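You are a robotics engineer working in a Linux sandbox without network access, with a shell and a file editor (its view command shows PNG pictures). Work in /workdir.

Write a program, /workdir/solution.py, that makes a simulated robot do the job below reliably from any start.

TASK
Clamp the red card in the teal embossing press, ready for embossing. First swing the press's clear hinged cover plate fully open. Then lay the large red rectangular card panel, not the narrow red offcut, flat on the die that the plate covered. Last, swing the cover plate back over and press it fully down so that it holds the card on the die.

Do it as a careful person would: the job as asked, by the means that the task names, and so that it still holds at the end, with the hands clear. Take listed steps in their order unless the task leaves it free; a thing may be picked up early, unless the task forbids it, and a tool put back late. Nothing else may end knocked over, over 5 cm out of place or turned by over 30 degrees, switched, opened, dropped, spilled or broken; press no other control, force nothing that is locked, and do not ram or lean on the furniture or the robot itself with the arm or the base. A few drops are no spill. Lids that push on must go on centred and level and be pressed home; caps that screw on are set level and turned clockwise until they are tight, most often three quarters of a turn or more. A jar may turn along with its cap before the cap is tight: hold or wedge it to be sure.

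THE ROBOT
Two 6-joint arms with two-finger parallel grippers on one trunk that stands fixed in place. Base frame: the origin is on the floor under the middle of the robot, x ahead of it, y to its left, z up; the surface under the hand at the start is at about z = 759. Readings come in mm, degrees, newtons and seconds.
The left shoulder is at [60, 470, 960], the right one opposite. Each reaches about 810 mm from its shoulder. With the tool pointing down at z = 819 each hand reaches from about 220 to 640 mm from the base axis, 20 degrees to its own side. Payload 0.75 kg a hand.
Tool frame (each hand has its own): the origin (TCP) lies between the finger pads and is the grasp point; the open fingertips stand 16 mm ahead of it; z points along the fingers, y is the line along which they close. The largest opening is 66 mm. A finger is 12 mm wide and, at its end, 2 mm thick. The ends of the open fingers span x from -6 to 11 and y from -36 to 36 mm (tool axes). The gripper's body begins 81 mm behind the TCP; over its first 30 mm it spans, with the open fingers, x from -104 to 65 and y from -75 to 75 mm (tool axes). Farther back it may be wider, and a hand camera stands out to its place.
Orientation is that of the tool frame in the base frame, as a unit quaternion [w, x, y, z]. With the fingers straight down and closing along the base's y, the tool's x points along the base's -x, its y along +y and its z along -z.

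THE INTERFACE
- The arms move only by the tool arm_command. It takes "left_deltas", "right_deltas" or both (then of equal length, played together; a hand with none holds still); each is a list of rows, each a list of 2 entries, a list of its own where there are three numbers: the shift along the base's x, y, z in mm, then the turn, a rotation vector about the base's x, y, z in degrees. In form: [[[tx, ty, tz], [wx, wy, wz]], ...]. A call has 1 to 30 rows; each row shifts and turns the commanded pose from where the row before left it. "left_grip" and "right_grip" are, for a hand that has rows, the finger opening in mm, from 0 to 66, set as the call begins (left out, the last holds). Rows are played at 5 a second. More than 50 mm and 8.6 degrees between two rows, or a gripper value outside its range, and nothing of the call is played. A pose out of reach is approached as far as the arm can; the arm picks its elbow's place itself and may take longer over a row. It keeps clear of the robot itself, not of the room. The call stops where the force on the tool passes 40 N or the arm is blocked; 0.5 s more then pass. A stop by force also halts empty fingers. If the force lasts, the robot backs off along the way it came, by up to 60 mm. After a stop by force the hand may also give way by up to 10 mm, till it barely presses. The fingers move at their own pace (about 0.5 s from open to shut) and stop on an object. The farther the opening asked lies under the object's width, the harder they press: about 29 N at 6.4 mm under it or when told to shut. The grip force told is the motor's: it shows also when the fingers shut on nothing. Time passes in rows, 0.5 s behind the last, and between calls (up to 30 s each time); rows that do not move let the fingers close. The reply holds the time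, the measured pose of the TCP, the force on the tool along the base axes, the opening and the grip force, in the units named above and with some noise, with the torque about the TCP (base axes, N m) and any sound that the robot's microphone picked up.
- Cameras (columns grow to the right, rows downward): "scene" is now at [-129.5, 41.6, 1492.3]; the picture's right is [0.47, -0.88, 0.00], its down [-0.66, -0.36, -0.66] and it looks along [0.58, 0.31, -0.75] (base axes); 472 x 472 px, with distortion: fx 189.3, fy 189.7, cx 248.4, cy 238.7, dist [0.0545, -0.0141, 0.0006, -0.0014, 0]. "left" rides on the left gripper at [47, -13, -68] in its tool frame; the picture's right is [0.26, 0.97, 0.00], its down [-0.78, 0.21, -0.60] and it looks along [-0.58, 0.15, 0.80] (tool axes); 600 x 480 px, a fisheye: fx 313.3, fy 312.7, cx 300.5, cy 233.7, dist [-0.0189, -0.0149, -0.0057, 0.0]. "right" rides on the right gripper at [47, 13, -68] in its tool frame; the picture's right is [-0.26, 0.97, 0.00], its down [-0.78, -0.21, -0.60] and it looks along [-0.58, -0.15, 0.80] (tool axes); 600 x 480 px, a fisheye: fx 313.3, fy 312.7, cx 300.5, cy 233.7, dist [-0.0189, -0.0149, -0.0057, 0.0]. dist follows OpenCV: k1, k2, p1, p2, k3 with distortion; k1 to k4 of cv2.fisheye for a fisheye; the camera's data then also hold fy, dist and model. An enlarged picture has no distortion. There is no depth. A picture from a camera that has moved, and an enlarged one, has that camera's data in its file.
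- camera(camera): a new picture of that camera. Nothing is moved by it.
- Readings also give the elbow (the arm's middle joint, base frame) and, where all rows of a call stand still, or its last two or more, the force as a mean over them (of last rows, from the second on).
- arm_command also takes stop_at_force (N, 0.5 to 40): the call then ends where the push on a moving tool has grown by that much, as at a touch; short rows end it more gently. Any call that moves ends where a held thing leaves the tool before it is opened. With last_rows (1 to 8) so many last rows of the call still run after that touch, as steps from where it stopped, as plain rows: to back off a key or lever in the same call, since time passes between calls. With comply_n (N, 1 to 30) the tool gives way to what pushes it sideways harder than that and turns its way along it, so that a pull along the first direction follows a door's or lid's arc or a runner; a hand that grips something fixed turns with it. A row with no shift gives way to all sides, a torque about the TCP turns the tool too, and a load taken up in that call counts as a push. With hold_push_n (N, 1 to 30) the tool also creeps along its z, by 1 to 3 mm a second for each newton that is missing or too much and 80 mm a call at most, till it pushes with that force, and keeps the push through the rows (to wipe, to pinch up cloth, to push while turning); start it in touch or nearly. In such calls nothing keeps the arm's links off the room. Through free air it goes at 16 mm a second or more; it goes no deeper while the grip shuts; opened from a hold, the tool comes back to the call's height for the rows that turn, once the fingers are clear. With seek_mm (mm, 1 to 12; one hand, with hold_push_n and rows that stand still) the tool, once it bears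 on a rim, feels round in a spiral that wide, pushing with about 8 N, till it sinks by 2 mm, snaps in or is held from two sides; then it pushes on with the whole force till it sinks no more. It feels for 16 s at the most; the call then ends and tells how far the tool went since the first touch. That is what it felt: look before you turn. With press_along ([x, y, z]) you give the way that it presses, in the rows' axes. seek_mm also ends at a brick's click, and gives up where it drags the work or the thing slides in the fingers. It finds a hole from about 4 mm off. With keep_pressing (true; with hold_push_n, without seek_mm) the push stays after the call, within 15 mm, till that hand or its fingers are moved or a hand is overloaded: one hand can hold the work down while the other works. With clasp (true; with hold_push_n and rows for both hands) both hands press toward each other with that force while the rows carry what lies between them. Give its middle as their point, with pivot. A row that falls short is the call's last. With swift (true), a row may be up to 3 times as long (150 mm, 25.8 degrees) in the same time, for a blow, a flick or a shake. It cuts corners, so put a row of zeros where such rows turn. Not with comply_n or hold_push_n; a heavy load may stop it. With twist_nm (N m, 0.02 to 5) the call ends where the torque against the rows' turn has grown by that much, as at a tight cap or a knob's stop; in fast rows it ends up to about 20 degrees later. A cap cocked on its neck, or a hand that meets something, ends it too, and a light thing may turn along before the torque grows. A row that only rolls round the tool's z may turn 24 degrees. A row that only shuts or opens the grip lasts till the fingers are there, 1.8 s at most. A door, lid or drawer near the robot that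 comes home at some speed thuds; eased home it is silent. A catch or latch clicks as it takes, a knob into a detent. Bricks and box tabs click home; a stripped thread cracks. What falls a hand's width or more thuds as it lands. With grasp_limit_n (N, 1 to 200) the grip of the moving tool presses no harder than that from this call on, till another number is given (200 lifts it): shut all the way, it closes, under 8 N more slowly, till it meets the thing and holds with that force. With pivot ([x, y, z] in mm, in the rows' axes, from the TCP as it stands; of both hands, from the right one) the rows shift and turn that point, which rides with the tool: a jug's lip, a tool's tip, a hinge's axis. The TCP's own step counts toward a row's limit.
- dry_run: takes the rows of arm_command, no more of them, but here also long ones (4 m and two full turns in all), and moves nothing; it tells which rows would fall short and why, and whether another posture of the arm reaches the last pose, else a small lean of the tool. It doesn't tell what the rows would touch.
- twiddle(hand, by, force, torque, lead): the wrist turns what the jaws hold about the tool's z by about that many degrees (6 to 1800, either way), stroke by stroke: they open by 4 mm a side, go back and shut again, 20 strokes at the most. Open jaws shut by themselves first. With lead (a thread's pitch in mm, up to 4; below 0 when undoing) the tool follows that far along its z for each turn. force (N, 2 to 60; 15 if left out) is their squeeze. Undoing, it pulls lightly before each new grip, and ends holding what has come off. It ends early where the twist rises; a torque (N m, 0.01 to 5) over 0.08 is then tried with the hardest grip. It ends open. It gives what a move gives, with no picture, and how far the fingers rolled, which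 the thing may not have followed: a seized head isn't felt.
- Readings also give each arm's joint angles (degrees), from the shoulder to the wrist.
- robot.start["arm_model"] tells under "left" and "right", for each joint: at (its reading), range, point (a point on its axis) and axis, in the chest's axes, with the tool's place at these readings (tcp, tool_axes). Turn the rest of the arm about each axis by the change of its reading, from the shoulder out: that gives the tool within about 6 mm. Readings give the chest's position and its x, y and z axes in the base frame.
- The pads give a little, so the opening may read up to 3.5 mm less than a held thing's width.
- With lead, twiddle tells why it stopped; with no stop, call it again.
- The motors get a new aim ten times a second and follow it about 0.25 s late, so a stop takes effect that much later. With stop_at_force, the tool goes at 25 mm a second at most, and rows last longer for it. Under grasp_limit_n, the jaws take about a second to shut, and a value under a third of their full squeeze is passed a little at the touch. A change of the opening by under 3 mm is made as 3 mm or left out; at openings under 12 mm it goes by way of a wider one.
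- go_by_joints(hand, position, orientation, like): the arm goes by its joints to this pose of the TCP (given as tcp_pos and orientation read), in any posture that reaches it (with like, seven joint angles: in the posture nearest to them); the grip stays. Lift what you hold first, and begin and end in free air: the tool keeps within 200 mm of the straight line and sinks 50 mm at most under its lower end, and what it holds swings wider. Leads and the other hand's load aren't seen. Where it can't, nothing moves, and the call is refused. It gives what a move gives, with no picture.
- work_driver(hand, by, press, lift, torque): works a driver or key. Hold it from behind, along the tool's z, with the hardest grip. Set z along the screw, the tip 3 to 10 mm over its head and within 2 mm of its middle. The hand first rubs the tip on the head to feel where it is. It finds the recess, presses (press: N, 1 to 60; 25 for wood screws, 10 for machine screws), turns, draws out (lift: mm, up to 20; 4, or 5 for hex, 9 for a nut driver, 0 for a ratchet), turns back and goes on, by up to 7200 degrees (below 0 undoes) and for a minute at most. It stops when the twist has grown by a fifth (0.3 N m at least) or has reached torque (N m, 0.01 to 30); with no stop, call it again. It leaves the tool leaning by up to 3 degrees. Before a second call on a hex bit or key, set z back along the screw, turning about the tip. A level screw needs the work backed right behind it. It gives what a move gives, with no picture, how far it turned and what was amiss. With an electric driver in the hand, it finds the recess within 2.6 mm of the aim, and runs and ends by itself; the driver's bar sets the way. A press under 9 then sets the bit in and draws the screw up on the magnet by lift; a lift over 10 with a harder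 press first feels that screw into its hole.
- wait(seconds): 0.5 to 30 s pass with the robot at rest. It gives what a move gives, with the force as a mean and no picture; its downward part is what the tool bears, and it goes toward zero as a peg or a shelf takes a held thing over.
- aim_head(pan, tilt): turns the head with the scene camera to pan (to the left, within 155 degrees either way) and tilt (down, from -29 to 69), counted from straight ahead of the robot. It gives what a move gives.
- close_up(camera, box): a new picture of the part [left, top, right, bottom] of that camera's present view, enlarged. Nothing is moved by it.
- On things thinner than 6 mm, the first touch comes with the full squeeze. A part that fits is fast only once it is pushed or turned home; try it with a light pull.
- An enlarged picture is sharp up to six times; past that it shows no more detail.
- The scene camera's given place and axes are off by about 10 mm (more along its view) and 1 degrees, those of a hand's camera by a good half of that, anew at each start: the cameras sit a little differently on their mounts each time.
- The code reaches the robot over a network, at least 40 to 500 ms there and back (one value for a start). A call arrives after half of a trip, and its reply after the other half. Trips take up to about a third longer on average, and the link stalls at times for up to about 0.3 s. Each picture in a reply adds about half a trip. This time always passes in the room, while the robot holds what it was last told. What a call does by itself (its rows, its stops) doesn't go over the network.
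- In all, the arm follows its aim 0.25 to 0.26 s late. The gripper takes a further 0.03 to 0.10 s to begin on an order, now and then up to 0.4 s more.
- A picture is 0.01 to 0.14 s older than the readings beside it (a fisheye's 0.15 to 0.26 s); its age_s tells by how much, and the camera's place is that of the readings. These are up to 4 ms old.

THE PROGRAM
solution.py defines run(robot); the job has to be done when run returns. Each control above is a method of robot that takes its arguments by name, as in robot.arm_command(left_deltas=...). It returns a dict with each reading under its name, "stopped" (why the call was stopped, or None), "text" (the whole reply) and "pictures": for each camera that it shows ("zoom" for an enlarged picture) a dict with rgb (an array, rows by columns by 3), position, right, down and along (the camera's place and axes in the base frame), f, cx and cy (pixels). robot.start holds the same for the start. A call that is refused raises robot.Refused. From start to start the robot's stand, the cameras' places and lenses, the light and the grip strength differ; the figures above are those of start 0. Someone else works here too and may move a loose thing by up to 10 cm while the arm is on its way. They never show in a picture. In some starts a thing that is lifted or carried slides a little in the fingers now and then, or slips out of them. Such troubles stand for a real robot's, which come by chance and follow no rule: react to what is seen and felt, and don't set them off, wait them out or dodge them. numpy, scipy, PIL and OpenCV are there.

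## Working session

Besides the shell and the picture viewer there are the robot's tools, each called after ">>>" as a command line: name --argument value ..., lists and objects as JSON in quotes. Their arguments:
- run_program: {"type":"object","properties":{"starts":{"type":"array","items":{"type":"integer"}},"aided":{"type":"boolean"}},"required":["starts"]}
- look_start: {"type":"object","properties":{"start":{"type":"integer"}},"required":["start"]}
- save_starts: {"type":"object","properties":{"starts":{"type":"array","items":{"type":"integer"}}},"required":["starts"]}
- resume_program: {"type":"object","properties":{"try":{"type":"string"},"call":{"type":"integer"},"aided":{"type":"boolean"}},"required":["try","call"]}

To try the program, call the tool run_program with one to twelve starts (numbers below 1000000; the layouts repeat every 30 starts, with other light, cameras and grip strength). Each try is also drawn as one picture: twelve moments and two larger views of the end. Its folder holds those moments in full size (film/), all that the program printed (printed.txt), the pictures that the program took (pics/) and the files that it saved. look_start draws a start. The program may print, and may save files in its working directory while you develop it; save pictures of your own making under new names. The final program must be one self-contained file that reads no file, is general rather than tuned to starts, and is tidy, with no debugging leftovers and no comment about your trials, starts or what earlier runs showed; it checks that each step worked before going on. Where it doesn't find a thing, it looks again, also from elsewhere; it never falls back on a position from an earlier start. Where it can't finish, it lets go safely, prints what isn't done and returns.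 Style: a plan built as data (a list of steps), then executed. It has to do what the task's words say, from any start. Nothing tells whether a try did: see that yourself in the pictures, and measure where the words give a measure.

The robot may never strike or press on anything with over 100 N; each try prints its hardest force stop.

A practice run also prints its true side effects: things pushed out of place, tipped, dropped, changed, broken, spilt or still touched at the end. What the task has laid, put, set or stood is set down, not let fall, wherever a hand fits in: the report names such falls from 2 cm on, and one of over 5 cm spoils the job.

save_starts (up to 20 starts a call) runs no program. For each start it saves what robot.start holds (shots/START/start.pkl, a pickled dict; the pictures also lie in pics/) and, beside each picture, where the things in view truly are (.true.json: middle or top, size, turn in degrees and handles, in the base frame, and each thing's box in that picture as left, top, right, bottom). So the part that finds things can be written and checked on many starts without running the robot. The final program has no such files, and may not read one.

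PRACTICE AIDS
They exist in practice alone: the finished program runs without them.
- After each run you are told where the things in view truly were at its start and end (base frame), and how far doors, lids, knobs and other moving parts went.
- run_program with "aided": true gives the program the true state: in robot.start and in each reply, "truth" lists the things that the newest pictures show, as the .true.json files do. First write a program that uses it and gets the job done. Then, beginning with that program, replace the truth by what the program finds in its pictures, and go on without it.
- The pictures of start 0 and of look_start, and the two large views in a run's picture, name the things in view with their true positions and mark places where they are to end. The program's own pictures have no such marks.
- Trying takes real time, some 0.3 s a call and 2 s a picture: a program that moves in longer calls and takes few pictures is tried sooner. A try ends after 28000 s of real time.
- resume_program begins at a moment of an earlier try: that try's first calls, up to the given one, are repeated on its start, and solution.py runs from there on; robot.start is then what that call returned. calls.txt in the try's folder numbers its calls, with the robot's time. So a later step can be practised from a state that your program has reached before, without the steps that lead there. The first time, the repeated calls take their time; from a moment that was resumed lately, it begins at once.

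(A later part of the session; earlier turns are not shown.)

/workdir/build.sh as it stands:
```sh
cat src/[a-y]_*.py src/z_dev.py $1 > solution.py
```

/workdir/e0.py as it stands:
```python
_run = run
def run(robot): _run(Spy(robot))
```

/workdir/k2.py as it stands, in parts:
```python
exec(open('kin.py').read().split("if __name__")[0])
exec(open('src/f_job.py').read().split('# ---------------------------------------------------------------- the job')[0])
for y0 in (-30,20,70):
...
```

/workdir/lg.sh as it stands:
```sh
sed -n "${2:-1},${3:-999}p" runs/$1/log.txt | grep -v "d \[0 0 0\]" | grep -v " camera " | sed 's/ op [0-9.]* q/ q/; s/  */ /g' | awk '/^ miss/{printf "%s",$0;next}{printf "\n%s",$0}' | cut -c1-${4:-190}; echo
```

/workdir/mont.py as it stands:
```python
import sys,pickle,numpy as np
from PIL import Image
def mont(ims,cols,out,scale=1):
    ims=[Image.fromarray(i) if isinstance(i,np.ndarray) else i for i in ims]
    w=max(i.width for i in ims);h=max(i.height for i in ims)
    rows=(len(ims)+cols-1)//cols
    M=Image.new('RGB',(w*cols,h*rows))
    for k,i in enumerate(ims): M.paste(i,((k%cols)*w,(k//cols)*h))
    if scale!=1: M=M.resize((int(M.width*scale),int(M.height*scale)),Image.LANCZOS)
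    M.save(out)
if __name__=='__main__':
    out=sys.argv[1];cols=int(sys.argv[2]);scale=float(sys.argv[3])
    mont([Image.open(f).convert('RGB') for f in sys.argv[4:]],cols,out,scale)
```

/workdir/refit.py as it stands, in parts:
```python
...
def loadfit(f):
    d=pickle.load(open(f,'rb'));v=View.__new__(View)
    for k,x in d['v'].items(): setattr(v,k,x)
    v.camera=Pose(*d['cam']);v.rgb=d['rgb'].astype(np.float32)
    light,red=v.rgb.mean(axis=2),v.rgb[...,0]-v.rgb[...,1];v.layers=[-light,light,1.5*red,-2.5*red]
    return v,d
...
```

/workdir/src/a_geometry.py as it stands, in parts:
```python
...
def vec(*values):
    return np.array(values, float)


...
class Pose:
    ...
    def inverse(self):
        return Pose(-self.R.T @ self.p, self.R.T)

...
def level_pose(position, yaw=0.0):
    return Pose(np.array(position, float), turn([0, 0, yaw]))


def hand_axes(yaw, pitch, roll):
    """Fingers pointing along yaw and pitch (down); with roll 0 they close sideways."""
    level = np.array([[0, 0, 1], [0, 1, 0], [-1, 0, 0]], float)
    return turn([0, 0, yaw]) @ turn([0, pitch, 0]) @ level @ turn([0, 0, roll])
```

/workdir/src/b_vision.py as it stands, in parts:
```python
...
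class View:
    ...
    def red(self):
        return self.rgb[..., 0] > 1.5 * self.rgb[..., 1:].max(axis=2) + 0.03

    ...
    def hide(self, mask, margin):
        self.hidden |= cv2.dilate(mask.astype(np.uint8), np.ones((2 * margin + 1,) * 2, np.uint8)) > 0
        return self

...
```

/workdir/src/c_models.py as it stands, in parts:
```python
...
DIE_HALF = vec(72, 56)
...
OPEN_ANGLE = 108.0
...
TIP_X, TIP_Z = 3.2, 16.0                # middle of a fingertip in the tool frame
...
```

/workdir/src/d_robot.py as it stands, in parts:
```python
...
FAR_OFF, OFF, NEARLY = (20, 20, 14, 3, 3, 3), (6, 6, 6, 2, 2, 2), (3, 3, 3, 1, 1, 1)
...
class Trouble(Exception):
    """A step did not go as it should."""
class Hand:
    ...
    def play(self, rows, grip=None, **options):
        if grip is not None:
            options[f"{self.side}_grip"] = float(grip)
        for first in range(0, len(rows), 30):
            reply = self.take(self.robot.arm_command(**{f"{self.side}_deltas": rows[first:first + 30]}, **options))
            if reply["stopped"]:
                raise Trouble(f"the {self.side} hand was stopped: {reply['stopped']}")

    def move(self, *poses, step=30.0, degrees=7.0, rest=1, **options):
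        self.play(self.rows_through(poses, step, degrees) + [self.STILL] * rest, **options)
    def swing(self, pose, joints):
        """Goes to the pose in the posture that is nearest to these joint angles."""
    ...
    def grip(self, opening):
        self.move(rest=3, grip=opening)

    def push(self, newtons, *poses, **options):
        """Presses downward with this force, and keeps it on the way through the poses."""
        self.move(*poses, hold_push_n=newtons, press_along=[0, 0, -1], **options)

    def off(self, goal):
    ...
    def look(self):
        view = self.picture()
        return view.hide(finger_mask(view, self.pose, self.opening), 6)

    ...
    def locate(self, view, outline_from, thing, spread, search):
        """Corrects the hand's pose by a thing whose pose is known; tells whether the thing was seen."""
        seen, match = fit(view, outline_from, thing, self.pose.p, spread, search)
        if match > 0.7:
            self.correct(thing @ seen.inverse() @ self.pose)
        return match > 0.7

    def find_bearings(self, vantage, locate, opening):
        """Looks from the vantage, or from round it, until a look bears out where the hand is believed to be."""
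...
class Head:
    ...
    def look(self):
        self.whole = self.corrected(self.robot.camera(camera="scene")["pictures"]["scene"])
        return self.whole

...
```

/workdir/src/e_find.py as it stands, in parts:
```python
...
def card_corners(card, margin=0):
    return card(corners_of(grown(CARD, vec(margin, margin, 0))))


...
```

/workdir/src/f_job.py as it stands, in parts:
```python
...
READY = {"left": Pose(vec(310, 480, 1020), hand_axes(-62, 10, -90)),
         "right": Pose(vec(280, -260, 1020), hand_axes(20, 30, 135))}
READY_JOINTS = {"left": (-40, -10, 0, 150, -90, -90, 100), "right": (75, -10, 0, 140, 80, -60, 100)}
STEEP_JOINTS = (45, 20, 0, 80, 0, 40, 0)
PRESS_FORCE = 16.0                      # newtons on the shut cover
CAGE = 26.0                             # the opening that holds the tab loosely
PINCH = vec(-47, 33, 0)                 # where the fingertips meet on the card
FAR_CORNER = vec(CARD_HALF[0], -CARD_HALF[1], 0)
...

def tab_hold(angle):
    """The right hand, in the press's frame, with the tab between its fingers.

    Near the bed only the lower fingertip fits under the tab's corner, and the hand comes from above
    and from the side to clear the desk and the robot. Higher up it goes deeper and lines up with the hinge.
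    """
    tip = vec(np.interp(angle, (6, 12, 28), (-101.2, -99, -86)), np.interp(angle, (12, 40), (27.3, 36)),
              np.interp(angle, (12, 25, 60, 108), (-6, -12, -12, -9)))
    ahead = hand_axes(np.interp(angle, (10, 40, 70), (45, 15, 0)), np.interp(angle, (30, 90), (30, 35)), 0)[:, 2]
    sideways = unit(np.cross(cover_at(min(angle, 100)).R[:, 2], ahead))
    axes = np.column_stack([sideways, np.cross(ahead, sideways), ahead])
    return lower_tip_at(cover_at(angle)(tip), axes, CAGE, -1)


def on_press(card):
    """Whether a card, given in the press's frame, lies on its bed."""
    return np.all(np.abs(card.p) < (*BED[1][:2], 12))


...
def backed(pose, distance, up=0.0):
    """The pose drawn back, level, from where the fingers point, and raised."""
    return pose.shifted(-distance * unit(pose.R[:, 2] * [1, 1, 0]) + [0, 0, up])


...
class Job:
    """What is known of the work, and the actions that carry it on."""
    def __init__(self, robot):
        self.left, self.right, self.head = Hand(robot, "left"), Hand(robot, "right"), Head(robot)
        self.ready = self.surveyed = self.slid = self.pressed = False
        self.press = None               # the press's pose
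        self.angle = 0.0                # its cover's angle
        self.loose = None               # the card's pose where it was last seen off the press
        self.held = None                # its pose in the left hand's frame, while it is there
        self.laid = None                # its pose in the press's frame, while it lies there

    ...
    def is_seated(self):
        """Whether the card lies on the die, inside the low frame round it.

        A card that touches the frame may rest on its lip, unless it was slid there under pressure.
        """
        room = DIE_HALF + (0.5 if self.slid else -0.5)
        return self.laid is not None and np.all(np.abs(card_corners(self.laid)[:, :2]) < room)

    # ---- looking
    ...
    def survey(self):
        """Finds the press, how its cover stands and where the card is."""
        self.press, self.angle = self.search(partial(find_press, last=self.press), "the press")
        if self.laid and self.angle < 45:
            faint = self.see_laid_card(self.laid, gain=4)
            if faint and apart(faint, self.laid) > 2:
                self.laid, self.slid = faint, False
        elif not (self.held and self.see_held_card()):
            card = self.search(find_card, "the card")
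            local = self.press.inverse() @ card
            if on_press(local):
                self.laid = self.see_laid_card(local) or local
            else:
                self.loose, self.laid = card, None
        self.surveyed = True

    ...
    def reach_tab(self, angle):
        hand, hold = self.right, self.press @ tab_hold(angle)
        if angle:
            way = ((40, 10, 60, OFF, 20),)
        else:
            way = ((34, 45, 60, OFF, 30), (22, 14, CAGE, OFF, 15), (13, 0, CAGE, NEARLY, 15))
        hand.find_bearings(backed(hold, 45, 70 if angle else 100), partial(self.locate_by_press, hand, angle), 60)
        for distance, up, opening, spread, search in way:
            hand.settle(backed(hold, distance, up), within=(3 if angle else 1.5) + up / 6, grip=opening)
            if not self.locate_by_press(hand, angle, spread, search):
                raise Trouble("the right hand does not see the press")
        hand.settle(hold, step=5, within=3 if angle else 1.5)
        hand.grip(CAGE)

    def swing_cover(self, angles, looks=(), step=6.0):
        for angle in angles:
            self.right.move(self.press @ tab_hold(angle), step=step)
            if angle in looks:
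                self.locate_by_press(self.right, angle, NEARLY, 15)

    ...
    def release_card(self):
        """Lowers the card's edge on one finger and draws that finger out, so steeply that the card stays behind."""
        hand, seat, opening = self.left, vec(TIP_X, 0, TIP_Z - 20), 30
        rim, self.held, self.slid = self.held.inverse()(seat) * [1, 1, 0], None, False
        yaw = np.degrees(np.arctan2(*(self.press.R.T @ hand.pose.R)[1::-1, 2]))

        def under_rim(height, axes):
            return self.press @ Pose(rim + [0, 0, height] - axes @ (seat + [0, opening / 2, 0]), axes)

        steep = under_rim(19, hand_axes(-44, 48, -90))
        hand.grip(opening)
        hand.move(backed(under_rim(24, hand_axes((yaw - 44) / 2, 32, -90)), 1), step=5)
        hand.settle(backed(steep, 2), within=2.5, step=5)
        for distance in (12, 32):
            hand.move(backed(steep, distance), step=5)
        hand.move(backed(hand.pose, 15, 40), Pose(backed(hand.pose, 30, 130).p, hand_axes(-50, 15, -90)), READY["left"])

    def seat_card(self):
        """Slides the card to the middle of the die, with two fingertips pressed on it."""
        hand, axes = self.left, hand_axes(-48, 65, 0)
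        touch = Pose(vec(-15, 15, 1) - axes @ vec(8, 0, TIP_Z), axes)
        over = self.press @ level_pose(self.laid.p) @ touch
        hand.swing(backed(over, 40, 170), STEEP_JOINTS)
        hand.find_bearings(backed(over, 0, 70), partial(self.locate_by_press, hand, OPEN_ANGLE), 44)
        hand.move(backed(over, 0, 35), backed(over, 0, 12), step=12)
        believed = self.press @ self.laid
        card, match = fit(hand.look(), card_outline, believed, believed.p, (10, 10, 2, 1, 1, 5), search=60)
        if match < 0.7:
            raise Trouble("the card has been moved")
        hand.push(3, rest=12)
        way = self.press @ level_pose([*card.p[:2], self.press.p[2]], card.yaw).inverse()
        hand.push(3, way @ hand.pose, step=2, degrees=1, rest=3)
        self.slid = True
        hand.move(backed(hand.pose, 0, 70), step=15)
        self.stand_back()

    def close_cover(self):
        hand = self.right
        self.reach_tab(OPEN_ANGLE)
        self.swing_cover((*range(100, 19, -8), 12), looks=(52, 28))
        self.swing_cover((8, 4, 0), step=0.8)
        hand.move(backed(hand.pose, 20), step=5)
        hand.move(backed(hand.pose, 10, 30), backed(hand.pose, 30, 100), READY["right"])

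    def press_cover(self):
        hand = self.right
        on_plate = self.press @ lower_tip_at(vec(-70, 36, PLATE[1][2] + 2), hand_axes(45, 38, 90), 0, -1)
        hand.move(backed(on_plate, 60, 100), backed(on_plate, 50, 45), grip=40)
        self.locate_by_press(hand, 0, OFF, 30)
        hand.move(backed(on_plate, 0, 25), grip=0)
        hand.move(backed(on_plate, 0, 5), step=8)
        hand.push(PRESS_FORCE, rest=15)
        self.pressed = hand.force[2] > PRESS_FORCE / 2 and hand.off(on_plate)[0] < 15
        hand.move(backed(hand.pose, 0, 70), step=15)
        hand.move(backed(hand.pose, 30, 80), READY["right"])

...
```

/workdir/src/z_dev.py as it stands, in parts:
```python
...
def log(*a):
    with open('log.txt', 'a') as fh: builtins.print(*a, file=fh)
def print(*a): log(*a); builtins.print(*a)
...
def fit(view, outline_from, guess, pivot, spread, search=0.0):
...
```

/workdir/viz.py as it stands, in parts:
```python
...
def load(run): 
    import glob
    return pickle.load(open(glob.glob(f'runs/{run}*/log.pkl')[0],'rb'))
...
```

```bash
cd /workdir && n=$(grep -n "STEP seat" runs/018_start8/log.txt | head -1 | cut -d: -f1); sh lg.sh 018_start8 $n $((n+75)) 200
```

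```text
STEP seat the card in the die's frame
 #95 t133.0 l d [ 30.8 -32.9 -92.5] p [382.3, 27.4, 887.0] F [-8.5, 14.2, 1.3] q [ 57 27 90 -14 37 16]  miss [ 0.5 1.7 -2.6] [ 0.2 0.1 -0.2]
 fit32 press_outline 0.99 shift [ 6.6 -0.9 -2.1] turn [-0.8 4.4 -1. ] at [399.6 28.9 796.4] 1.2s
 #98 t137.6 l d [ 3.4 1.5 -62.1] p [387.7, 23.7, 831.7] F [2.8, -4.4, 6.4] q [55 34 89 -8 32 10]  miss [-0.9 -1.2 1.7] [-0.3 -0.3 0.4]
 fit33 card_outline 1.00 shift [-0.3 0.6 0.2] turn [-0.5 -0. -0.3] at [400.7 26.9 799.2] 0.5s
 #102 t144.5 l d [ 2.4 0.6 19.8] p [390.0, 21.8, 817.0] F [2.1, -6.1, 12.4] q [54 35 92 -4 25 4]  miss [ 1.2 -5.7 -0.3] [-1.8 -1.1 -0.3]
 #103 t146.6 l d [ 2.1 -2.7 73.9] p [388.2, 27.6, 858.1] F [-1.2, 0.5, -9.9] q [54 31 88 -3 36 2]  miss [ -1.8 5.8 -28.9] [ 2.8 2.1 -0.2]
 #104 t150.5 l d [-30. 33.4 131.8] p [363.3, 56.2, 992.9] F [1.2, 0.4, -8.2] q [55 15 87 -3 53 1]  miss [ 3. -6.7 2.8] [-0.4 -0.2 -0.1]
 #107 close_up scene cover 108.0 bed 0.0 card [405.0, 18.0, 800.0] -87.0 0
 fit34 press_outline 0.73 shift [-0.7 -0. 0.9] turn [-0.1 0.2 0. ] at [399.2 31.1 799.9] 0.8s
 fit35 press_outline 0.98 shift [-0.1 -0. 0.1] turn [-0. 0. -0.] at [399.8 31.1 799.1] 0.8s
 #109 close_up scene cover 108.0 bed 0.0 card [405.0, 18.0, 800.0] -87.0 0
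 fit36 card_outline 1.00 shift [-6.2 -0.2 10.7] turn [-0.3 0. -1.9] at [400.5 28.9 799.1] 0.2s
 #110 close_up scene cover 108.0 bed 0.0 card [405.0, 18.0, 800.0] -87.0 0
 fit37 card_outline 1.00 shift [ 0.1 -0.1 0. ] turn [-0.1 0. 0. ] at [400.6 28.8 799. ] 0.3s
SURVEY angle 108.0 loose ([394.0, 311.1, 856.7], 0.0) held False laid ([0.7, -2.3, 0.0], 3.2) pressed False
STEP seat the card in the die's frame
 #112 t164.4 l d [ 31.5 -32.4 -92.1] p [386.3, 29.4, 888.9] F [-9.2, 13.2, 1.9] q [55 28 87 -6 40 7]  miss [-1.9 2. 0.9] [0. 0.1 0. ]
 fit38 press_outline 0.98 shift [ 0.1 0.7 -0.3] turn [-0.1 -0.2 0. ] at [400.3 31.8 798.8] 1.3s
 #115 t169.1 l d [ -0.8 2.4 -64.3] p [390.2, 26.3, 829.0] F [2.4, -4.2, 6.1] q [55 34 89 -7 32 9]  miss [ 1.9 -1.8 -0.8] [-0. -0.1 -0.2]
 fit39 card_outline 1.00 shift [-0.4 0.3 0.4] turn [-0.3 0.2 -0.4] at [400.2 29.1 799.4] 0.5s
 #119 t175.9 l d [ 2.8 -1.9 19.8] p [393.6, 23.6, 817.0] F [2.8, -6.7, 10.0] q [54 35 91 -4 27 4]  miss [ 1.4 -4. -0.3] [-1.4 -0.7 -0.1]
 #120 t178.1 l d [ 2.1 -2.7 73.9] p [391.4, 27.3, 861.5] F [-1.4, 1.0, -7.5] q [54 31 88 -4 36 3]  miss [ -2.2 3.7 -25.5] [2.2 1.4 0.2]
 #121 t181.9 l d [-30.6 32.8 128.2] p [366.9, 56.1, 995.0] F [-1.4, 1.2, -10.6] q [54 15 86 -3 54 2]  miss [ 4.1 -6. 5.1] [-0.3 -0.3 -0.3]
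 #124 close_up scene cover 108.0 bed 0.0 card [406.0, 18.0, 800.0] -87.0 0
 fit40 press_outline 0.73 shift [-0.5 -0. 0.7] turn [-0.1 0.2 0. ] at [399.3 31.1 799.7] 0.8s
 fit41 press_outline 0.98 shift [ 0. -0. -0.] turn [-0. -0. 0.] at [399.9 31.1 799. ] 0.7s
 #126 close_up scene cover 108.0 bed 0.0 card [406.0, 18.0, 800.0] -87.0 0
 fit42 card_outline 1.00 shift [-6. -0.3 10.4] turn [-0.3 0. -1.4] at [401.2 29.1 799. ] 0.2s
 #127 close_up scene cover 108.0 bed 0.0 card [406.0, 18.0, 800.0] -87.0 0
 fit43 card_outline 1.00 shift [ 0.1 -0.1 0. ] turn [-0.1 0. 0. ] at [401.3 29. 799. ] 0.3s
SURVEY angle 108.0 loose ([394.0, 311.1, 856.7], 0.0) held False laid ([1.4, -2.2, 0.0], 2.9) pressed False
STEP swing the cover plate back
 #128 t192.3 r d [-27.8 194.3 -55.5] p [257.2, -75.6, 976.6] F [0.6, -15.6, -1.4] q [ 86 15 105 117 -71 118]  miss [ 1.2 -1.7 -2.1] [-1. 0.1 -0.2]
 fit44 press_outline 0.96 shift [-1.6 -2.3 -3.9] turn [-0.9 2.2 -0.1] at [391.6 25.7 788. ] 1.2s
 #131 t196.3 r d [ 4.3 -3.4 -65.8] p [257.9, -78.2, 914.8] F [-1.3, 4.1, 5.4] q [ 85 21 109 115 -66 127]  miss [-1.7 -2. 0.1] [ 0.2 -0.1 0. ]
 fit45 press_outline 0.94 shift [0.8 0.6 1.3] turn [0.1 0.2 0.2] at [399.8 32.6 799.9] 0.4s
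 #134 t200.7 r d [42.9 7. -5.1] p [300.6, -73.9, 905.2] F [-5.0, -14.2, 3.2] q [ 79 23 107 112 -61 125]  miss [ 0.1 1.6 -0.7] [ 0.1 -0. -0. ]
 #136 t203.8 r d [-3.1 11.9 2.5] p [301.1, -61.5, 907.2] F [-1.0, -16.0, 1.8] q [ 79 25 104 113 -62 123]  miss [ 0.7 -0.4 -0.6] [-0.2 -0. 0.1]
```

```bash
cd /workdir && cat > pressmove.py <<'E'
import sys,pickle,glob
def calls(run):
    out=[]
    with open(f'runs/{run}/calls.pkl','rb') as f:
        while True:
            try: out.append(pickle.load(f))
            except EOFError: return out
if __name__=='__main__':
  for run in sys.argv[1:]:
    last=None
    for n,name,kw,r in calls(run):
        T=r.get('truth')
        if not T: continue
        T=T.get('things',T) if isinstance(T,dict) else T
        for t in T:
            if t['name'].startswith('die'):
                k=(tuple(t.get('top') or t.get('centre')),t.get('yaw'))
                if k!=last: print(run,n,name,kw.get('camera'),k); last=k
E
python3 pressmove.py 018_start15 018_start17 018_start20; grep -n STEP runs/018_start17/log.txt;  sh lg.sh 018_start17 52 72 200
```

```text
018_start15 0 start None ((405.0, -30.0, 799.0), -90.0)
018_start15 63 arm_command None ((405.0, -28.0, 799.0), -90.0)
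018_start15 64 arm_command None ((405.0, -27.0, 799.0), -91.0)
018_start17 0 start None ((405.0, -30.0, 799.0), -90.0)
018_start17 65 arm_command None ((406.0, -25.0, 799.0), -91.0)
018_start17 75 arm_command None ((406.0, -29.0, 799.0), -90.0)
018_start17 76 arm_command None ((405.0, -29.0, 799.0), -90.0)
018_start20 0 start None ((405.0, 20.0, 799.0), -90.0)
018_start20 37 arm_command None ((405.0, 21.0, 799.0), -90.0)
1:STEP get the hands ready
22:STEP swing the cover plate open
65:STEP see how things stand
77:STEP swing the cover plate open
149:STEP take the card
198:STEP lay the card on the die
241:STEP seat the card in the die's frame
271:STEP swing the cover plate back
335:STEP press the cover plate down

 #32 t50.3 r d [ 1. -0.6 23. ] p [312.4, -17.3, 809.6] F [4.0, 10.7, -13.6] q [ 68 33 117 41 -30 77]  miss [-0.8 -0. -3.8] [-0.5 -0. -0.1]
 #33 t52.1 r d [ 1. -0.2 13. ] p [312.7, -19.4, 819.3] F [-0.8, 2.4, -12.6] q [ 69 31 118 46 -30 78]  miss [-3.1 -0.5 -3.3] [-0.5 -0.3 0.4]
 #34 t53.8 r d [12. 4.9 17.8] p [320.4, -15.7, 834.2] F [-5.6, -10.2, -7.2] q [ 72 31 113 68 -34 74]  miss [-1.3 3.6 2.7] [-0.1 -1. -0.5]
 #35 t55.5 r d [ 6.4 -5.6 7.6] p [320.5, -20.3, 840.3] F [-13.7, -15.2, -5.7] q [ 73 31 110 84 -38 75]  miss [-6.3 1. -1.5] [-0.9 -0.3 0.3]
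 #36 t57.6 r d [ 4.3 -5.4 14. ] p [331.2, -23.4, 861.6] F [-6.9, -5.9, -0.4] q [ 74 31 104 97 -45 78]  miss [6.4 2.3 7.3] [ 0.8 -1.3 -1.4]
 #37 t59.5 r d [-8.3 -9.1 4. ] p [329.5, -33.9, 866.1] F [-0.4, -1.3, 0.6] q [ 75 31 103 104 -50 83] stopped in row 4 (right hand): the held thing left the tool; the commanded pose is now the measured
swing the cover plate open: the right hand was stopped: stopped in row 4 (right hand): the held thing left the tool; the commanded pose is now the measured one
STEP see how things stand
 #38 t63.2 r d [-44.5 -9.1 115.5] p [285.2, -43.1, 969.1] F [1.1, 1.3, -9.9] q [ 81 17 102 117 -60 66] ['heard: thud, thud, thud'] miss [ -0.3 0.1 -12.8] [-1.9 -0. 0.2]
 #41 close_up scene cover 0.0 bed 0.2 card [400.0, 250.0, 857.0] -90.0 0
 fit11 press_outline 0.92 shift [-0.1 0. 0.2] turn [ 0. 0.1 -0. ] at [390.1 -19.6 799.2] 0.8s
 fit12 press_outline 0.75 shift [ 0.1 0.1 -0. ] turn [-0. 0.1 -0.1] at [390.3 -19.5 799. ] 0.9s
```

```bash
cd /workdir && sh lg.sh 018_start17 104 148 170; sh lg.sh 018_start15 96 135 170
```

```text
 #59 t88.7 r d [2.8 6.2 6.3] p [312.5, -16.2, 804.2] F [-3.0, -9.5, 3.3] q [ 68 34 117 40 -32 73]  miss [ 0.1 0.7 -0.1] [ 0. -0.3 -0.1]
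 #61 t91.5 r d [ 1.7 -2.9 20.9] p [313.5, -17.1, 812.9] F [5.7, 10.0, -12.4] q [ 68 32 117 42 -30 76]  miss [ 0.4 0.2 -0.7] [-0.2 0.1 -0.6]
 #62 t93.0 r d [-0.1 -0.5 9.8] p [312.8, -18.6, 820.4] F [4.6, 8.5, -12.6] q [ 69 31 117 47 -30 79]  miss [-2.9 0.3 -2.3] [-0.3 0.2 0.2]
 #63 t94.7 r d [11.9 4.1 16.8] p [320.6, -16.6, 833.8] F [-4.4, -7.0, -7.6] q [ 71 31 113 68 -33 74]  miss [-1. 2.7 2.2] [-0.6 -0.9 0.1]
 #64 t96.4 r d [ 6.1 -4.8 8.2] p [320.4, -20.4, 843.1] F [-14.3, -22.2, -2.2] q [ 74 31 110 84 -38 75]  miss [-6.3 1. 1.1] [-0.7 -0.7 -0.1]
 #65 t97.9 r d [ 4.3 -5.4 11.3] p [329.7, -19.4, 863.1] F [-7.2, -11.4, -0.8] q [ 74 31 104 96 -44 79]  miss [5. 6.4 8.7] [ 1.4 -1.2 -0.9]
 #66 t99.5 r d [ -6.9 -13.2 2.6] p [330.2, -37.4, 861.0] F [-0.8, -4.1, -8.9] q [ 75 31 103 105 -49 83]  miss [ 7.4 -4.8 -4.7] [-1. -0.5 -1.1]
 #67 t101.0 r d [-9. -4.4 14.3] p [324.6, -48.2, 867.6] F [3.7, -0.7, -12.7] q [ 75 30 103 109 -52 89]  miss [ 3.4 -6.4 -7.7] [-1.2 -0.2 -0.9]
 #68 t102.6 r d [-5. -3.7 16.1] p [321.3, -59.1, 871.6] F [5.8, -5.7, -23.9] q [ 76 29 102 114 -56 94]  miss [ 1.7 -7.2 -12.1] [-2. 0.2 -1.3]
 #69 t104.3 r d [-3.2 -4.2 19.3] p [313.7, -48.7, 910.7] F [1.5, -1.3, -8.5] q [ 77 26 100 116 -59 99]  miss [-4.4 14.6 19.8] [ 2.1 -1.6 1.5]
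 #70 t106.7 r d [ 4.3 -31.3 -19.1] p [317.8, -75.7, 898.3] F [2.6, 16.6, -5.7] q [ 76 24 104 117 -59 106]  miss [0.6 0.6 2.1] [ 0.6 -0.5 -0.3]
 #71 t108.2 r d [ -1.4 -14.3 1.1] p [315.2, -91.4, 899.4] F [3.4, 16.9, -5.0] q [ 75 22 108 118 -58 112]  miss [-1.2 -1.4 -0. ] [-0.4 -0.1 0.2]
 #72 t109.9 r d [ 1. -12.3 1.9] p [315.9, -103.7, 902.2] F [3.0, 16.9, -5.6] q [ 74 19 110 118 -57 119]  miss [0.2 0.4 1.5] [ 0.2 -0.2 -0.1]
 #73 t111.5 r d [ -1. -14.4 -2.5] p [315.5, -117.2, 899.9] F [3.5, 16.7, -5.2] q [ 74 18 113 117 -56 127]  miss [0.6 0.9 0.2] [-0.2 -0.3 -0.1]
 #74 t113.0 r d [ -0.6 -15.4 -2. ] p [313.3, -125.6, 902.4] F [7.2, 26.2, -7.1] q [ 74 16 116 115 -54 128]  miss [-1.6 7. 4.5] [ 0.7 -0.3 1.1]
 #75 t114.5 r d [ 1.7 -13.8 -6.1] p [313.1, -131.6, 901.1] F [9.1, 33.1, -6.8] q [ 73 15 119 113 -53 129]  miss [-1.9 7.8 4.8] [ 0.9 -0.3 2. ]
 #76 t116.7 r d [-46.6 -2.9 0.1] p [272.2, -151.7, 896.6] F [3.8, 14.1, -4.9] q [ 79 12 123 118 -58 133]  miss [ 4. -17.8 -4.5] [-1.1 0.6 -3.5]
 #77 t120.8 r d [ 35.8 -123.7 114.4] p [307.7, -273.1, 1016.6] F [5.6, 13.0, 2.7] q [ 56 -32 143 125 -34 33]  miss [1.4 3.6 4.6] [0.3 2.3 0.4]
 #79 close_up scene cover 108.0 bed 0.0 card [400.0, 250.0, 857.0] -90.0 0
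 fit18 press_outline 0.76 shift [0.2 1.3 0. ] turn [-0.2 -0.1 -0.3] at [390.5 -18.3 799. ] 0.8s
 fit19 press_outline 0.99 shift [ 0.8 1.2 -0.8] turn [-0.1 -0.3 -0.3] at [391.1 -18.4 798.2] 0.8s
 #81 close_up scene cover 108.0 bed 0.0 card [400.0, 250.0, 857.0] -90.0 0
 fit20 card_outline 1.00 shift [ 9.2 3.9 -15.1] turn [-0.2 -0.2 -1.1] at [385.2 260.6 855.7] 0.2s
SURVEY angle 108.0 loose ([385.2, 260.6, 855.7], 0.1) held False laid None pressed False


 fit15 press_outline 1.00 shift [0.6 0.1 0.7] turn [-0.3 -0.1 -0.1] at [407.9 -24. 799.9] 0.3s
 #55 t83.7 r d [ 7.8 6. -14. ] p [300.3, -26.1, 811.5] F [-3.8, -8.5, 8.0] q [ 71 32 121 42 -37 72]  miss [-0.5 -0.8 -0.8] [-0.1 0. -0.1]
 fit16 press_outline 0.88 shift [-0. -0.4 0.1] turn [ 0. -0.1 0. ] at [407.3 -24.1 799.3] 0.3s
 #58 t87.0 r d [ 8.4 9.3 -0.5] p [310.1, -17.2, 812.4] F [-5.7, -9.5, 6.7] q [ 70 33 118 41 -36 71]  miss [ 0.2 -0.8 -0. ] [-0.1 -0.1 0.3]
 #60 t89.8 r d [ 0.5 -0.6 22.1] p [310.9, -20.7, 817.2] F [2.9, 8.8, -13.9] q [ 70 32 118 44 -34 74]  miss [ 0.3 -3.8 -4.5] [-0.7 0.4 -0.7]
 #61 t91.5 r d [ 1.7 8.3 17.8] p [311.2, -15.7, 828.1] F [-0.3, -2.1, -11.9] q [ 70 31 117 49 -34 76]  miss [-2. 2.8 -2.7] [-0.3 -0.1 -0.2]
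 #62 t93.2 r d [ 9. -3.3 13. ] p [317.3, -17.4, 839.4] F [-4.5, -6.9, -8.9] q [ 73 31 114 66 -38 76]  miss [-1.8 1.5 -0.4] [-0.1 -0.6 -0.3]
 #63 t94.7 r d [ 6.9 -3.6 10.7] p [318.3, -22.5, 848.1] F [-12.6, -21.9, -5.1] q [ 75 31 110 82 -42 77]  miss [-5.9 -1.5 -2. ] [-1.2 -0.4 -0.3]
 #64 t96.8 r d [ 3.9 -2.8 14.4] p [330.3, -19.4, 873.7] F [-3.0, 3.8, -7.3] q [ 76 31 104 93 -48 82]  miss [ 8.1 5.9 11.2] [ 2.2 -1.4 -1.5]
 #65 t98.8 r d [-10. -12.8 0.2] p [322.8, -31.8, 876.0] F [2.4, 4.1, -5.8] q [ 77 30 103 101 -52 85]  miss [2.5 0.4 2.1] [-0.9 -0.9 0. ]
 #66 t100.4 r d [-4.1 -9.5 7.4] p [318.5, -43.1, 876.5] F [1.6, 1.1, -10.6] q [ 77 30 103 106 -55 92]  miss [-0.2 -1.8 -6.9] [-1.3 -0.1 -0.1]
 #67 t101.9 r d [-1.3 -8.4 15.3] p [318.3, -49.8, 892.0] F [1.8, 3.6, -9.4] q [ 77 28 102 109 -58 98]  miss [1.1 1.7 0.2] [ 0. -0.6 0.3]
 #68 t103.4 r d [ -2.6 -13.1 7. ] p [315.4, -63.5, 901.2] F [0.8, 0.1, -9.8] q [ 78 27 102 114 -62 102]  miss [-0.3 -0.6 2.2] [-0.3 -0.1 -0.6]
 #69 t105.1 r d [ 0.2 -16.3 -1.3] p [314.6, -76.0, 905.6] F [2.3, 15.7, -6.4] q [ 77 24 105 114 -61 109]  miss [-0.2 -0.1 1.3] [ 0.2 -0.3 0.1]
 #70 t106.6 r d [ -0.5 -13.6 2. ] p [314.4, -88.5, 908.8] F [3.1, 14.8, -6.7] q [ 76 22 107 114 -61 115]  miss [0.3 1.1 1.2] [ 0. -0.2 -0.1]
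 #71 t108.3 r d [ -0.6 -14.7 0.6] p [313.5, -104.6, 909.0] F [1.7, 15.3, -6.7] q [ 76 19 111 114 -59 123]  miss [ 0.1 -0.9 0.2] [ 0.1 -0.2 -0.1]
 #72 t109.8 r d [ -0.9 -13.1 -1.1] p [311.9, -118.6, 908.6] F [2.4, 14.5, -5.6] q [ 76 18 114 113 -59 131]  miss [-0.7 -0.9 0.7] [-0.2 -0.2 -0.4]
 #73 t111.3 r d [ 0.8 -13.6 -2.6] p [313.1, -131.6, 907.0] F [1.9, 14.6, -6.7] q [ 75 16 118 112 -57 132]  miss [0.4 0.6 1. ] [-0. -0.3 0.1]
 #74 t112.6 r d [-0.4 -7.4 -2.6] p [313.7, -139.4, 904.8] F [1.9, 14.0, -5.8] q [ 74 15 119 111 -57 133]  miss [ 1. -0.4 0.4] [ 0. -0. 0.]
```

```bash
cd /workdir && cat refit.py && cat > t4.py <<'E'
import glob,re,sys
from refit import *
for d in sorted(glob.glob('runs/018_start*')):
    L=open(d+'/log.txt').read().split('\n')
    i=[k for k,l in enumerate(L) if l.startswith('STEP seat')][0]
    laid=[l for l in L[:i] if l.startswith('SURVEY')][-1].split('laid')[1].split('pressed')[0]
    fits=[l.split()[0] for l in L[i:] if l.strip().startswith('fit')]
    kinds=[l.split()[1] for l in L[i:] if l.strip().startswith('fit')]
    k=kinds.index('card_outline')
    v0,D0=loadfit(f'{d}/{fits[k-1]}.pkl')[:2]; v,D=loadfit(f'{d}/{fits[k]}.pkl')[:2]
    press=Pose(*D0['guess']); card=Pose(*D['got'][:2])
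    hid=v.hidden.copy(); v.hide(v.red(),3)
    P,q=fit(v,partial(press_outline,angle=108.),press,v.camera.p,NEARLY,15)
    v.hidden=hid
    loc=P.inverse()@card
    g=P@level_pose(loc.p*[1,1,0]+[0,0,.5],loc.yaw)
    C,q2=fit(v,card_outline,g,g.p,(10,10,1,.5,.5,6))
    loc2=P.inverse()@C
    print(d[5:],laid,'q%.2f'%q,np.round(loc.p,1),round(loc.yaw,1),'tilt %.1f'%loc.tilt,'| q%.2f'%q2,np.round(loc2.p,1),round(loc2.yaw,1))
E
python3 t4.py
```

```text
from dev import *
def loadfit(f):
    d=pickle.load(open(f,'rb'));v=View.__new__(View)
    for k,x in d['v'].items(): setattr(v,k,x)
    v.camera=Pose(*d['cam']);v.rgb=d['rgb'].astype(np.float32)
    light,red=v.rgb.mean(axis=2),v.rgb[...,0]-v.rgb[...,1];v.layers=[-light,light,1.5*red,-2.5*red]
    return v,d
def draw(v,fn,P):
    a=(255*np.clip(v.rgb/1.15,0,1)**.7).astype(np.uint8);a[v.hidden]=a[v.hidden]//2+[0,0,100]
    return overlay(a,v,fn(P.inverse()(v.camera.p)),P,1,1)
if __name__=='__main__':
    ims=[]
    for f in ('runs/015_start2/fit30.pkl','runs/015_start2/fit31.pkl','runs/015_start1/fit31.pkl'):
        v,d=loadfit(f);fn=partial(press_outline,**d['kw']);P=Pose(*d['got'][:2])
        ims.append(draw(v,fn,P));t=tab_outline(P.inverse()(v.camera.p),108);print(len(t),v.shows(P(t.points)).sum(),v.project(P(t.points)).mean(0),d['kw'])
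    cv2.imwrite('/tmp/m.png',np.hstack(ims)[::1,::1,::-1][:360])Traceback (most recent call last):
  File "/workdir/t4.py", line 13, in <module>
    P,q=fit(v,partial(press_outline,angle=108.),press,v.camera.p,NEARLY,15)
                                                                 ^^^^^^
NameError: name 'NEARLY' is not defined
```

```bash
cd /workdir && cat dev.py | head -20; sed -i 's/^from refit import \*/from refit import *\nNEARLY=(3,3,3,1,1,1)/' t4.py && python3 t4.py
```

```text
exec(open('src/a_geometry.py').read());exec(open('src/b_vision.py').read())
import pickle,viz,json,glob
from mont import mont
np.set_printoptions(precision=2,suppress=True,linewidth=150)
I=Pose(np.zeros(3),np.eye(3))
def overlay(rgb,v,ol,P,s=1,gam=.7):
    a=cv2.resize((255*(rgb/255.)**gam).astype(np.uint8),None,fx=s,fy=s,interpolation=cv2.INTER_CUBIC)
    ol=ol[v.shows(P(ol.points))]
    if len(ol)==0: return a
    px,n,c=find_edges(v,ol,P,3);u0=v.project(P(ol.points));ok=(np.linalg.norm(px-u0,axis=1)<1.5)&(c>.015)
    for u,k in zip(u0,ok): cv2.circle(a,tuple(np.rint((u+.5)*s-.5).astype(int)),1,(255,255,0) if k else (255,0,255),-1)
    return a
def refine(make,S0,items,its=3,prior=2.0):
    """items: (view,pose); make(S,eye,ref)->outline with counts fixed by ref"""
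    names=list(S0);S=np.array([S0[k] for k in names],float);Sp=S.copy()
    for it in range(its):
        obs=[]
        for v,P in items:
            eye=P.inverse()(v.camera.p);ol,keep=make(dict(zip(names,S)),eye)
            J=[]
018_start10  ([4.2, -4.4, -0.0], -0.1)  q1.00 [ 4.5 -4.4  0.5] -0.2 tilt 0.5 | q1.00 [ 4.5 -4.3  0.6] -0.2
018_start11  ([2.3, -4.6, -0.0], 0.4)  q1.00 [ 2.4 -4.8 -0.2] 0.2 tilt 0.9 | q1.00 [ 2.4 -4.7  0.1] 0.2
018_start12  ([-3.4, 6.7, 0.0], -1.9)  q1.00 [-3.8  6.6  0.3] -1.8 tilt 0.1 | q1.00 [-3.8  6.6  0.4] -1.8
018_start13  ([2.6, -3.2, -0.0], 1.6)  q1.00 [ 2.8 -3.2  0.4] 1.6 tilt 0.1 | q1.00 [ 2.8 -3.2  0.4] 1.6
018_start14  ([4.4, -1.6, -0.0], -1.7)  q1.00 [ 4.2 -1.6  0.7] -1.7 tilt 0.8 | q1.00 [ 4.2 -1.6  0.8] -1.7
018_start15  ([0.4, -4.3, -0.0], 0.8)  q1.00 [ 0.2 -4.1  0.4] 0.7 tilt 0.4 | q1.00 [ 0.2 -4.   0.5] 0.7
018_start16  ([7.2, -2.5, -0.0], -2.3)  q1.00 [ 7.4 -2.4  0.5] -2.4 tilt 0.7 | q1.00 [ 7.4 -2.4  0.7] -2.4
018_start17  ([-0.7, -2.6, -0.0], 2.0)  q1.00 [-0.6 -2.7  0.2] 2.0 tilt 0.2 | q1.00 [-0.6 -2.6  0.3] 2.0
018_start18  ([1.0, -3.0, -0.0], 1.6)  q1.00 [-5.6 -5.1 -0.2] -0.1 tilt 0.4 | q1.00 [-5.7 -5.1 -0.1] -0.1
018_start19  ([-0.2, -2.7, -0.0], 2.0)  q1.00 [-0.2 -2.8  0. ] 1.9 tilt 0.3 | q1.00 [-0.2 -2.8  0. ] 2.0
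018_start20  ([1.6, -3.0, -0.0], 1.7)  q1.00 [5.7 1.9 0.3] -0.0 tilt 0.5 | q1.00 [5.7 2.  0.1] -0.0
018_start8  ([1.1, -4.9, 0.0], 3.5)  q1.00 [ 0.6 -4.8  0.8] 3.4 tilt 0.8 | q1.00 [ 0.6 -4.8  0.9] 3.4
```

```bash
cd /workdir && cat > cardmove.py <<'E'
import sys
from pressmove import calls
for run in sys.argv[1:]:
    last=None
    for n,name,kw,r in calls(run):
        T=r.get('truth')
        if not T: continue
        T=T.get('things',T) if isinstance(T,dict) else T
        for t in T:
            if t['name']=='card panel':
                k=(tuple(t.get('centre')),t.get('yaw'),t.get('tilt'))
                if k!=last: print(run[4:],n,'t',r['time_s'],name[:8],k,'L',r['left_tcp_pos'],r['left_opening']); last=k
E
python3 cardmove.py 018_start18 018_start20 | awk '$2>85'
```

```text
Traceback (most recent call last):
  File "/workdir/cardmove.py", line 12, in <module>
    if k!=last: print(run[4:],n,'t',r['time_s'],name[:8],k,'L',r['left_tcp_pos'],r['left_opening']); last=k
                                    ~^^^^^^^^^^
KeyError: 'time_s'
```

```bash
cd /workdir && sed -i "s/r\['time_s'\]/r.get('time_s')/; s/r\['left_tcp_pos'\],r\['left_opening'\]/r.get('left_tcp_pos'),r.get('left_opening')/" cardmove.py; python3 cardmove.py 018_start18 018_start20 | awk '$2>85'; grep -n -B3 -A3 "STEP seat" runs/018_start20/log.txt | cut -c1-170
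```

```text
start18 86 t 105.6 arm_comm ((406.0, 16.0, 837.0), -91.0, 17) L [356.6, 69.7, 863.7] 0.0
start18 89 t 107.8 arm_comm ((407.0, 18.0, 824.0), -91.0, 16) L [357.6, 71.6, 850.7] 0.0
start18 92 t None close_up ((407.0, 17.0, 824.0), -91.0, 16) L None None
start18 93 t 110.4 arm_comm ((406.0, 19.0, 815.0), -91.0, 11) L [358.1, 71.4, 850.6] 29.9
start18 94 t 112.2 arm_comm ((406.0, 20.0, 811.0), -92.0, 13) L [358.1, 73.5, 841.7] 29.9
start18 95 t 113.6 arm_comm ((408.0, 16.0, 810.0), -90.0, 12) L [360.5, 72.4, 834.1] 29.9
start18 96 t 115.2 arm_comm ((406.0, 16.0, 804.0), -89.0, 6) L [351.0, 78.8, 833.0] 29.9
start18 97 t 116.9 arm_comm ((406.0, 17.0, 799.0), -88.0, 0) L [339.9, 93.3, 836.2] 29.9
start18 108 t 135.4 arm_comm ((400.0, 15.0, 799.0), -90.0, 0) L [387.3, 30.4, 831.5] 43.9
start18 113 t 143.7 arm_comm ((401.0, 17.0, 799.0), -90.0, 0) L [394.3, 31.5, 886.1] 43.9
start20 87 t 104.6 arm_comm ((407.0, 19.0, 814.0), -91.0, 11) L [354.9, 63.5, 836.1] 30.0
start20 88 t 106.3 arm_comm ((407.0, 20.0, 809.0), -91.0, 9) L [355.4, 68.3, 824.7] 30.0
start20 89 t 107.8 arm_comm ((409.0, 20.0, 806.0), -92.0, 8) L [358.5, 66.7, 819.9] 30.0
start20 90 t 109.4 arm_comm ((407.0, 18.0, 801.0), -89.0, 2) L [348.3, 71.7, 819.8] 29.7
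start20 91 t 111.3 arm_comm ((407.0, 18.0, 799.0), -89.0, 0) L [338.1, 87.9, 820.1] 29.7
start20 102 t 129.3 arm_comm ((411.0, 23.0, 799.0), -90.0, 0) L [393.6, 36.4, 826.5] 43.9
start20 107 t 137.5 arm_comm ((407.0, 22.0, 799.0), -90.0, 0) L [388.9, 29.8, 877.4] 43.9
175-  #97 close_up scene cover 108.0 bed 0.0 card [407.0, 18.0, 799.0] -89.0 0
176-    fit32 card_outline 1.00 shift [-0.6 -0.1 -0. ] turn [-0.  0.  0.] at [390.4  12.9 799. ] 0.3s
177-SURVEY angle 108.0 loose ([386.4, 294.3, 856.6], -0.6) held False laid ([1.6, -3.0, -0.0], 1.7) pressed False
178:STEP seat the card in the die's frame
179-  #98 t123.3 l d [0 0 0] p [363.8, 66.0, 973.5] F [-9.9, 14.7, -3.9] op 30.0 q [55 15 89 -5 52  6]  
180-  #99 t125.3 l d [ 30.5 -33.1 -91.8] p [390.4, 33.0, 880.9] F [-9.8, 13.0, 1.8] op 43.9 q [54 29 87 -6 41  7]  
181-      miss [-0.1  0.6 -0.1] [ 0.4  0.1 -0.1]
```

```bash
cd /workdir && cp -r src /tmp/src_018 && python3 - <<'E'
import re
p='src/f_job.py'; s=open(p).read()
def rep(a,b):
    global s
    assert s.count(a)==1,(s.count(a),a)
    s=s.replace(a,b)
rep('''CAGE = 26.0                             # the opening that holds the tab loosely
''','')
rep('''def tab_hold(angle):
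''','''def cage(angle):
    """The opening that holds the tab loosely: wider where the fingers slant across the plate."""
    return np.interp(angle, (36, 52), (36, 26))


def tab_hold(angle):
''')
rep("axes, CAGE, -1)","axes, cage(angle), -1)")
rep("(22, 14, CAGE, OFF, 15), (13, 0, CAGE, NEARLY, 15)","(22, 14, cage(0), OFF, 15), (13, 0, cage(0), NEARLY, 15)")
rep("hand.grip(CAGE)","hand.grip(cage(angle))")
rep("self.right.move(self.press @ tab_hold(angle), step=step)","self.right.move(self.press @ tab_hold(angle), step=step, grip=cage(angle))")
rep('''def on_press(card):''','''def clearance(card):
    """How far a card, given in the press's frame, keeps from the low frame round the die."""
    return np.min(DIE_HALF - np.abs(card_corners(card)[:, :2]))


def on_press(card):''')
rep('''        """Whether the card lies on the die, inside the low frame round it.

        A card that touches the frame may rest on its lip, unless it was slid there under pressure.
        """
        room = DIE_HALF + (0.5 if self.slid else -0.5)
        return self.laid is not None and np.all(np.abs(card_corners(self.laid)[:, :2]) < room)
''','''        """Whether the card lies flat on the die. One that touches the die's frame may rest on its lip."""
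        return self.laid is not None and clearance(self.laid) > (0.4 if self.angle > 45 else -0.6)
''')
rep("self.ready = self.surveyed = self.slid = self.pressed = False","self.ready = self.surveyed = self.pressed = False")
rep("self.laid, self.slid = faint, False","self.laid = faint")
rep("rim, self.held, self.slid = self.held.inverse()(seat) * [1, 1, 0], None, False","rim, self.held = self.held.inverse()(seat) * [1, 1, 0], None")
a=s.index("    def seat_card"); b=s.index("    def close_cover")
s=s[:a]+'''    def follow_card(self):
        """Measures, in one picture from the left hand, how the card lies on the die."""
        view, believed = self.left.look(), self.press @ self.laid
        card, match = fit(view, card_outline, believed, believed.p, (10, 10, 2, 1, 1, 5), search=60)
        bare = partial(press_outline, angle=OPEN_ANGLE)
        if match < 0.7 or not self.left.locate(view.hide(view.red(), 3), bare, self.press, NEARLY, 15):
            raise Trouble("the left hand does not see the card where it was")

    def seat_card(self):
        """Slides the card to the middle of the die, with two fingertips pressed on it."""
        hand, axes = self.left, hand_axes(-48, 65, 0)
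        touch = Pose(vec(-15, 15, 1) - axes @ vec(8, 0, TIP_Z), axes)
        over = self.press @ level_pose(self.laid.p) @ touch
        hand.swing(backed(over, 40, 170), STEEP_JOINTS)
        hand.find_bearings(backed(over, 0, 70), partial(self.locate_by_press, hand, OPEN_ANGLE), 56)
        hand.move(backed(over, 0, 35), backed(over, 0, 12), step=12)
        self.follow_card()
        hand.press_down(3, rest=12)
        for _ in range(6):
            self.follow_card()
            if clearance(self.laid) > 1.5:
                break
            hand.move(self.press @ self.laid.inverse() @ self.press.inverse() @ hand.pose, step=2, degrees=1)
        hand.move(backed(hand.pose, 0, 70), backed(over, 40, 170), step=15)
        hand.swing(READY["left"], READY_JOINTS["left"])

'''+s[b:]
rep('''        view, believed = self.left.look(), self.press @ self.laid
        card, match = fit(view, card_outline, believed, believed.p, (10, 10, 2, 1, 1, 5), search=60)
        bare = partial(press_outline, angle=OPEN_ANGLE)
        if match < 0.7 or not self.left.locate(view.hide(view.red(), 3), bare, self.press, NEARLY, 15):
            raise Trouble("the left hand does not see the card where it was")
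''','''        hand, believed = self.left, self.press @ self.laid
        view, tool = hand.look(), hand.pose
        card, match = fit(view, card_outline, believed, believed.p, (10, 10, 2, 1, 1, 5), search=60)
        view.hide(view.red(), 3)
        if match < 0.7 or not hand.locate(view, partial(press_outline, angle=OPEN_ANGLE), self.press, NEARLY, 15):
            raise Trouble("the left hand does not see the card where it was")
        card = self.press.inverse() @ hand.pose @ tool.inverse() @ card
        self.laid = level_pose(card.p * [1, 1, 0], card.yaw)
''')
rep("hand.push(PRESS_FORCE, rest=15)","hand.press_down(PRESS_FORCE, rest=15)")
rep('''        hand.move(backed(hand.pose, 20), step=5)
        hand.move(backed(hand.pose, 10, 30)''','''        hand.move(backed(hand.pose, 10, -2), step=0.8)
        hand.move(backed(hand.pose, 10), backed(hand.pose, 20, 30)''')
rep("backed(hand.pose, 20, 30), backed(hand.pose, 30, 100), READY","backed(hand.pose, 20, 30), backed(hand.pose, 40, 100), READY")
open(p,'w').write(s)
p='src/d_robot.py'; s=open(p).read()
rep('''    def push(self, newtons, *poses, **options):
        """Presses downward with this force, and keeps it on the way through the poses."""
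        self.move(*poses, hold_push_n=newtons, press_along=[0, 0, -1], **options)
''','''    def press_down(self, newtons, rest):
        self.move(rest=rest, hold_push_n=newtons, press_along=[0, 0, -1])
''')
rep('''            if reply["stopped"]:
                raise Trouble(f"the {self.side} hand was stopped: {reply['stopped']}")

    def move(''','''            if reply["stopped"] and not ("left the tool" in reply["stopped"] and self.opening > 15):
                raise Trouble(f"the {self.side} hand was stopped: {reply['stopped']}")

    def move(''')
open(p,'w').write(s)
E
cat >> src/z_dev.py <<'E'
_fc = Job.follow_card
def _f(self):
    _fc(self); log('   FOLLOW', self.laid.p, round(self.laid.yaw, 1), 'clear %.1f' % clearance(self.laid))
Job.follow_card = _f
E
sed -n '/def close_cover/,/def press_cover/p' src/f_job.py; sh build.sh e0.py; python3 -c "import solution"
```

```text
    def close_cover(self):
        hand = self.right
        self.reach_tab(OPEN_ANGLE)
        self.swing_cover((*range(100, 19, -8), 12), looks=(52, 28))
        self.swing_cover((8, 4, 0), step=0.8)
        hand.move(backed(hand.pose, 10, -2), step=0.8)
        hand.move(backed(hand.pose, 10), backed(hand.pose, 20, 30), backed(hand.pose, 40, 100), READY["right"])

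    def press_cover(self):
```

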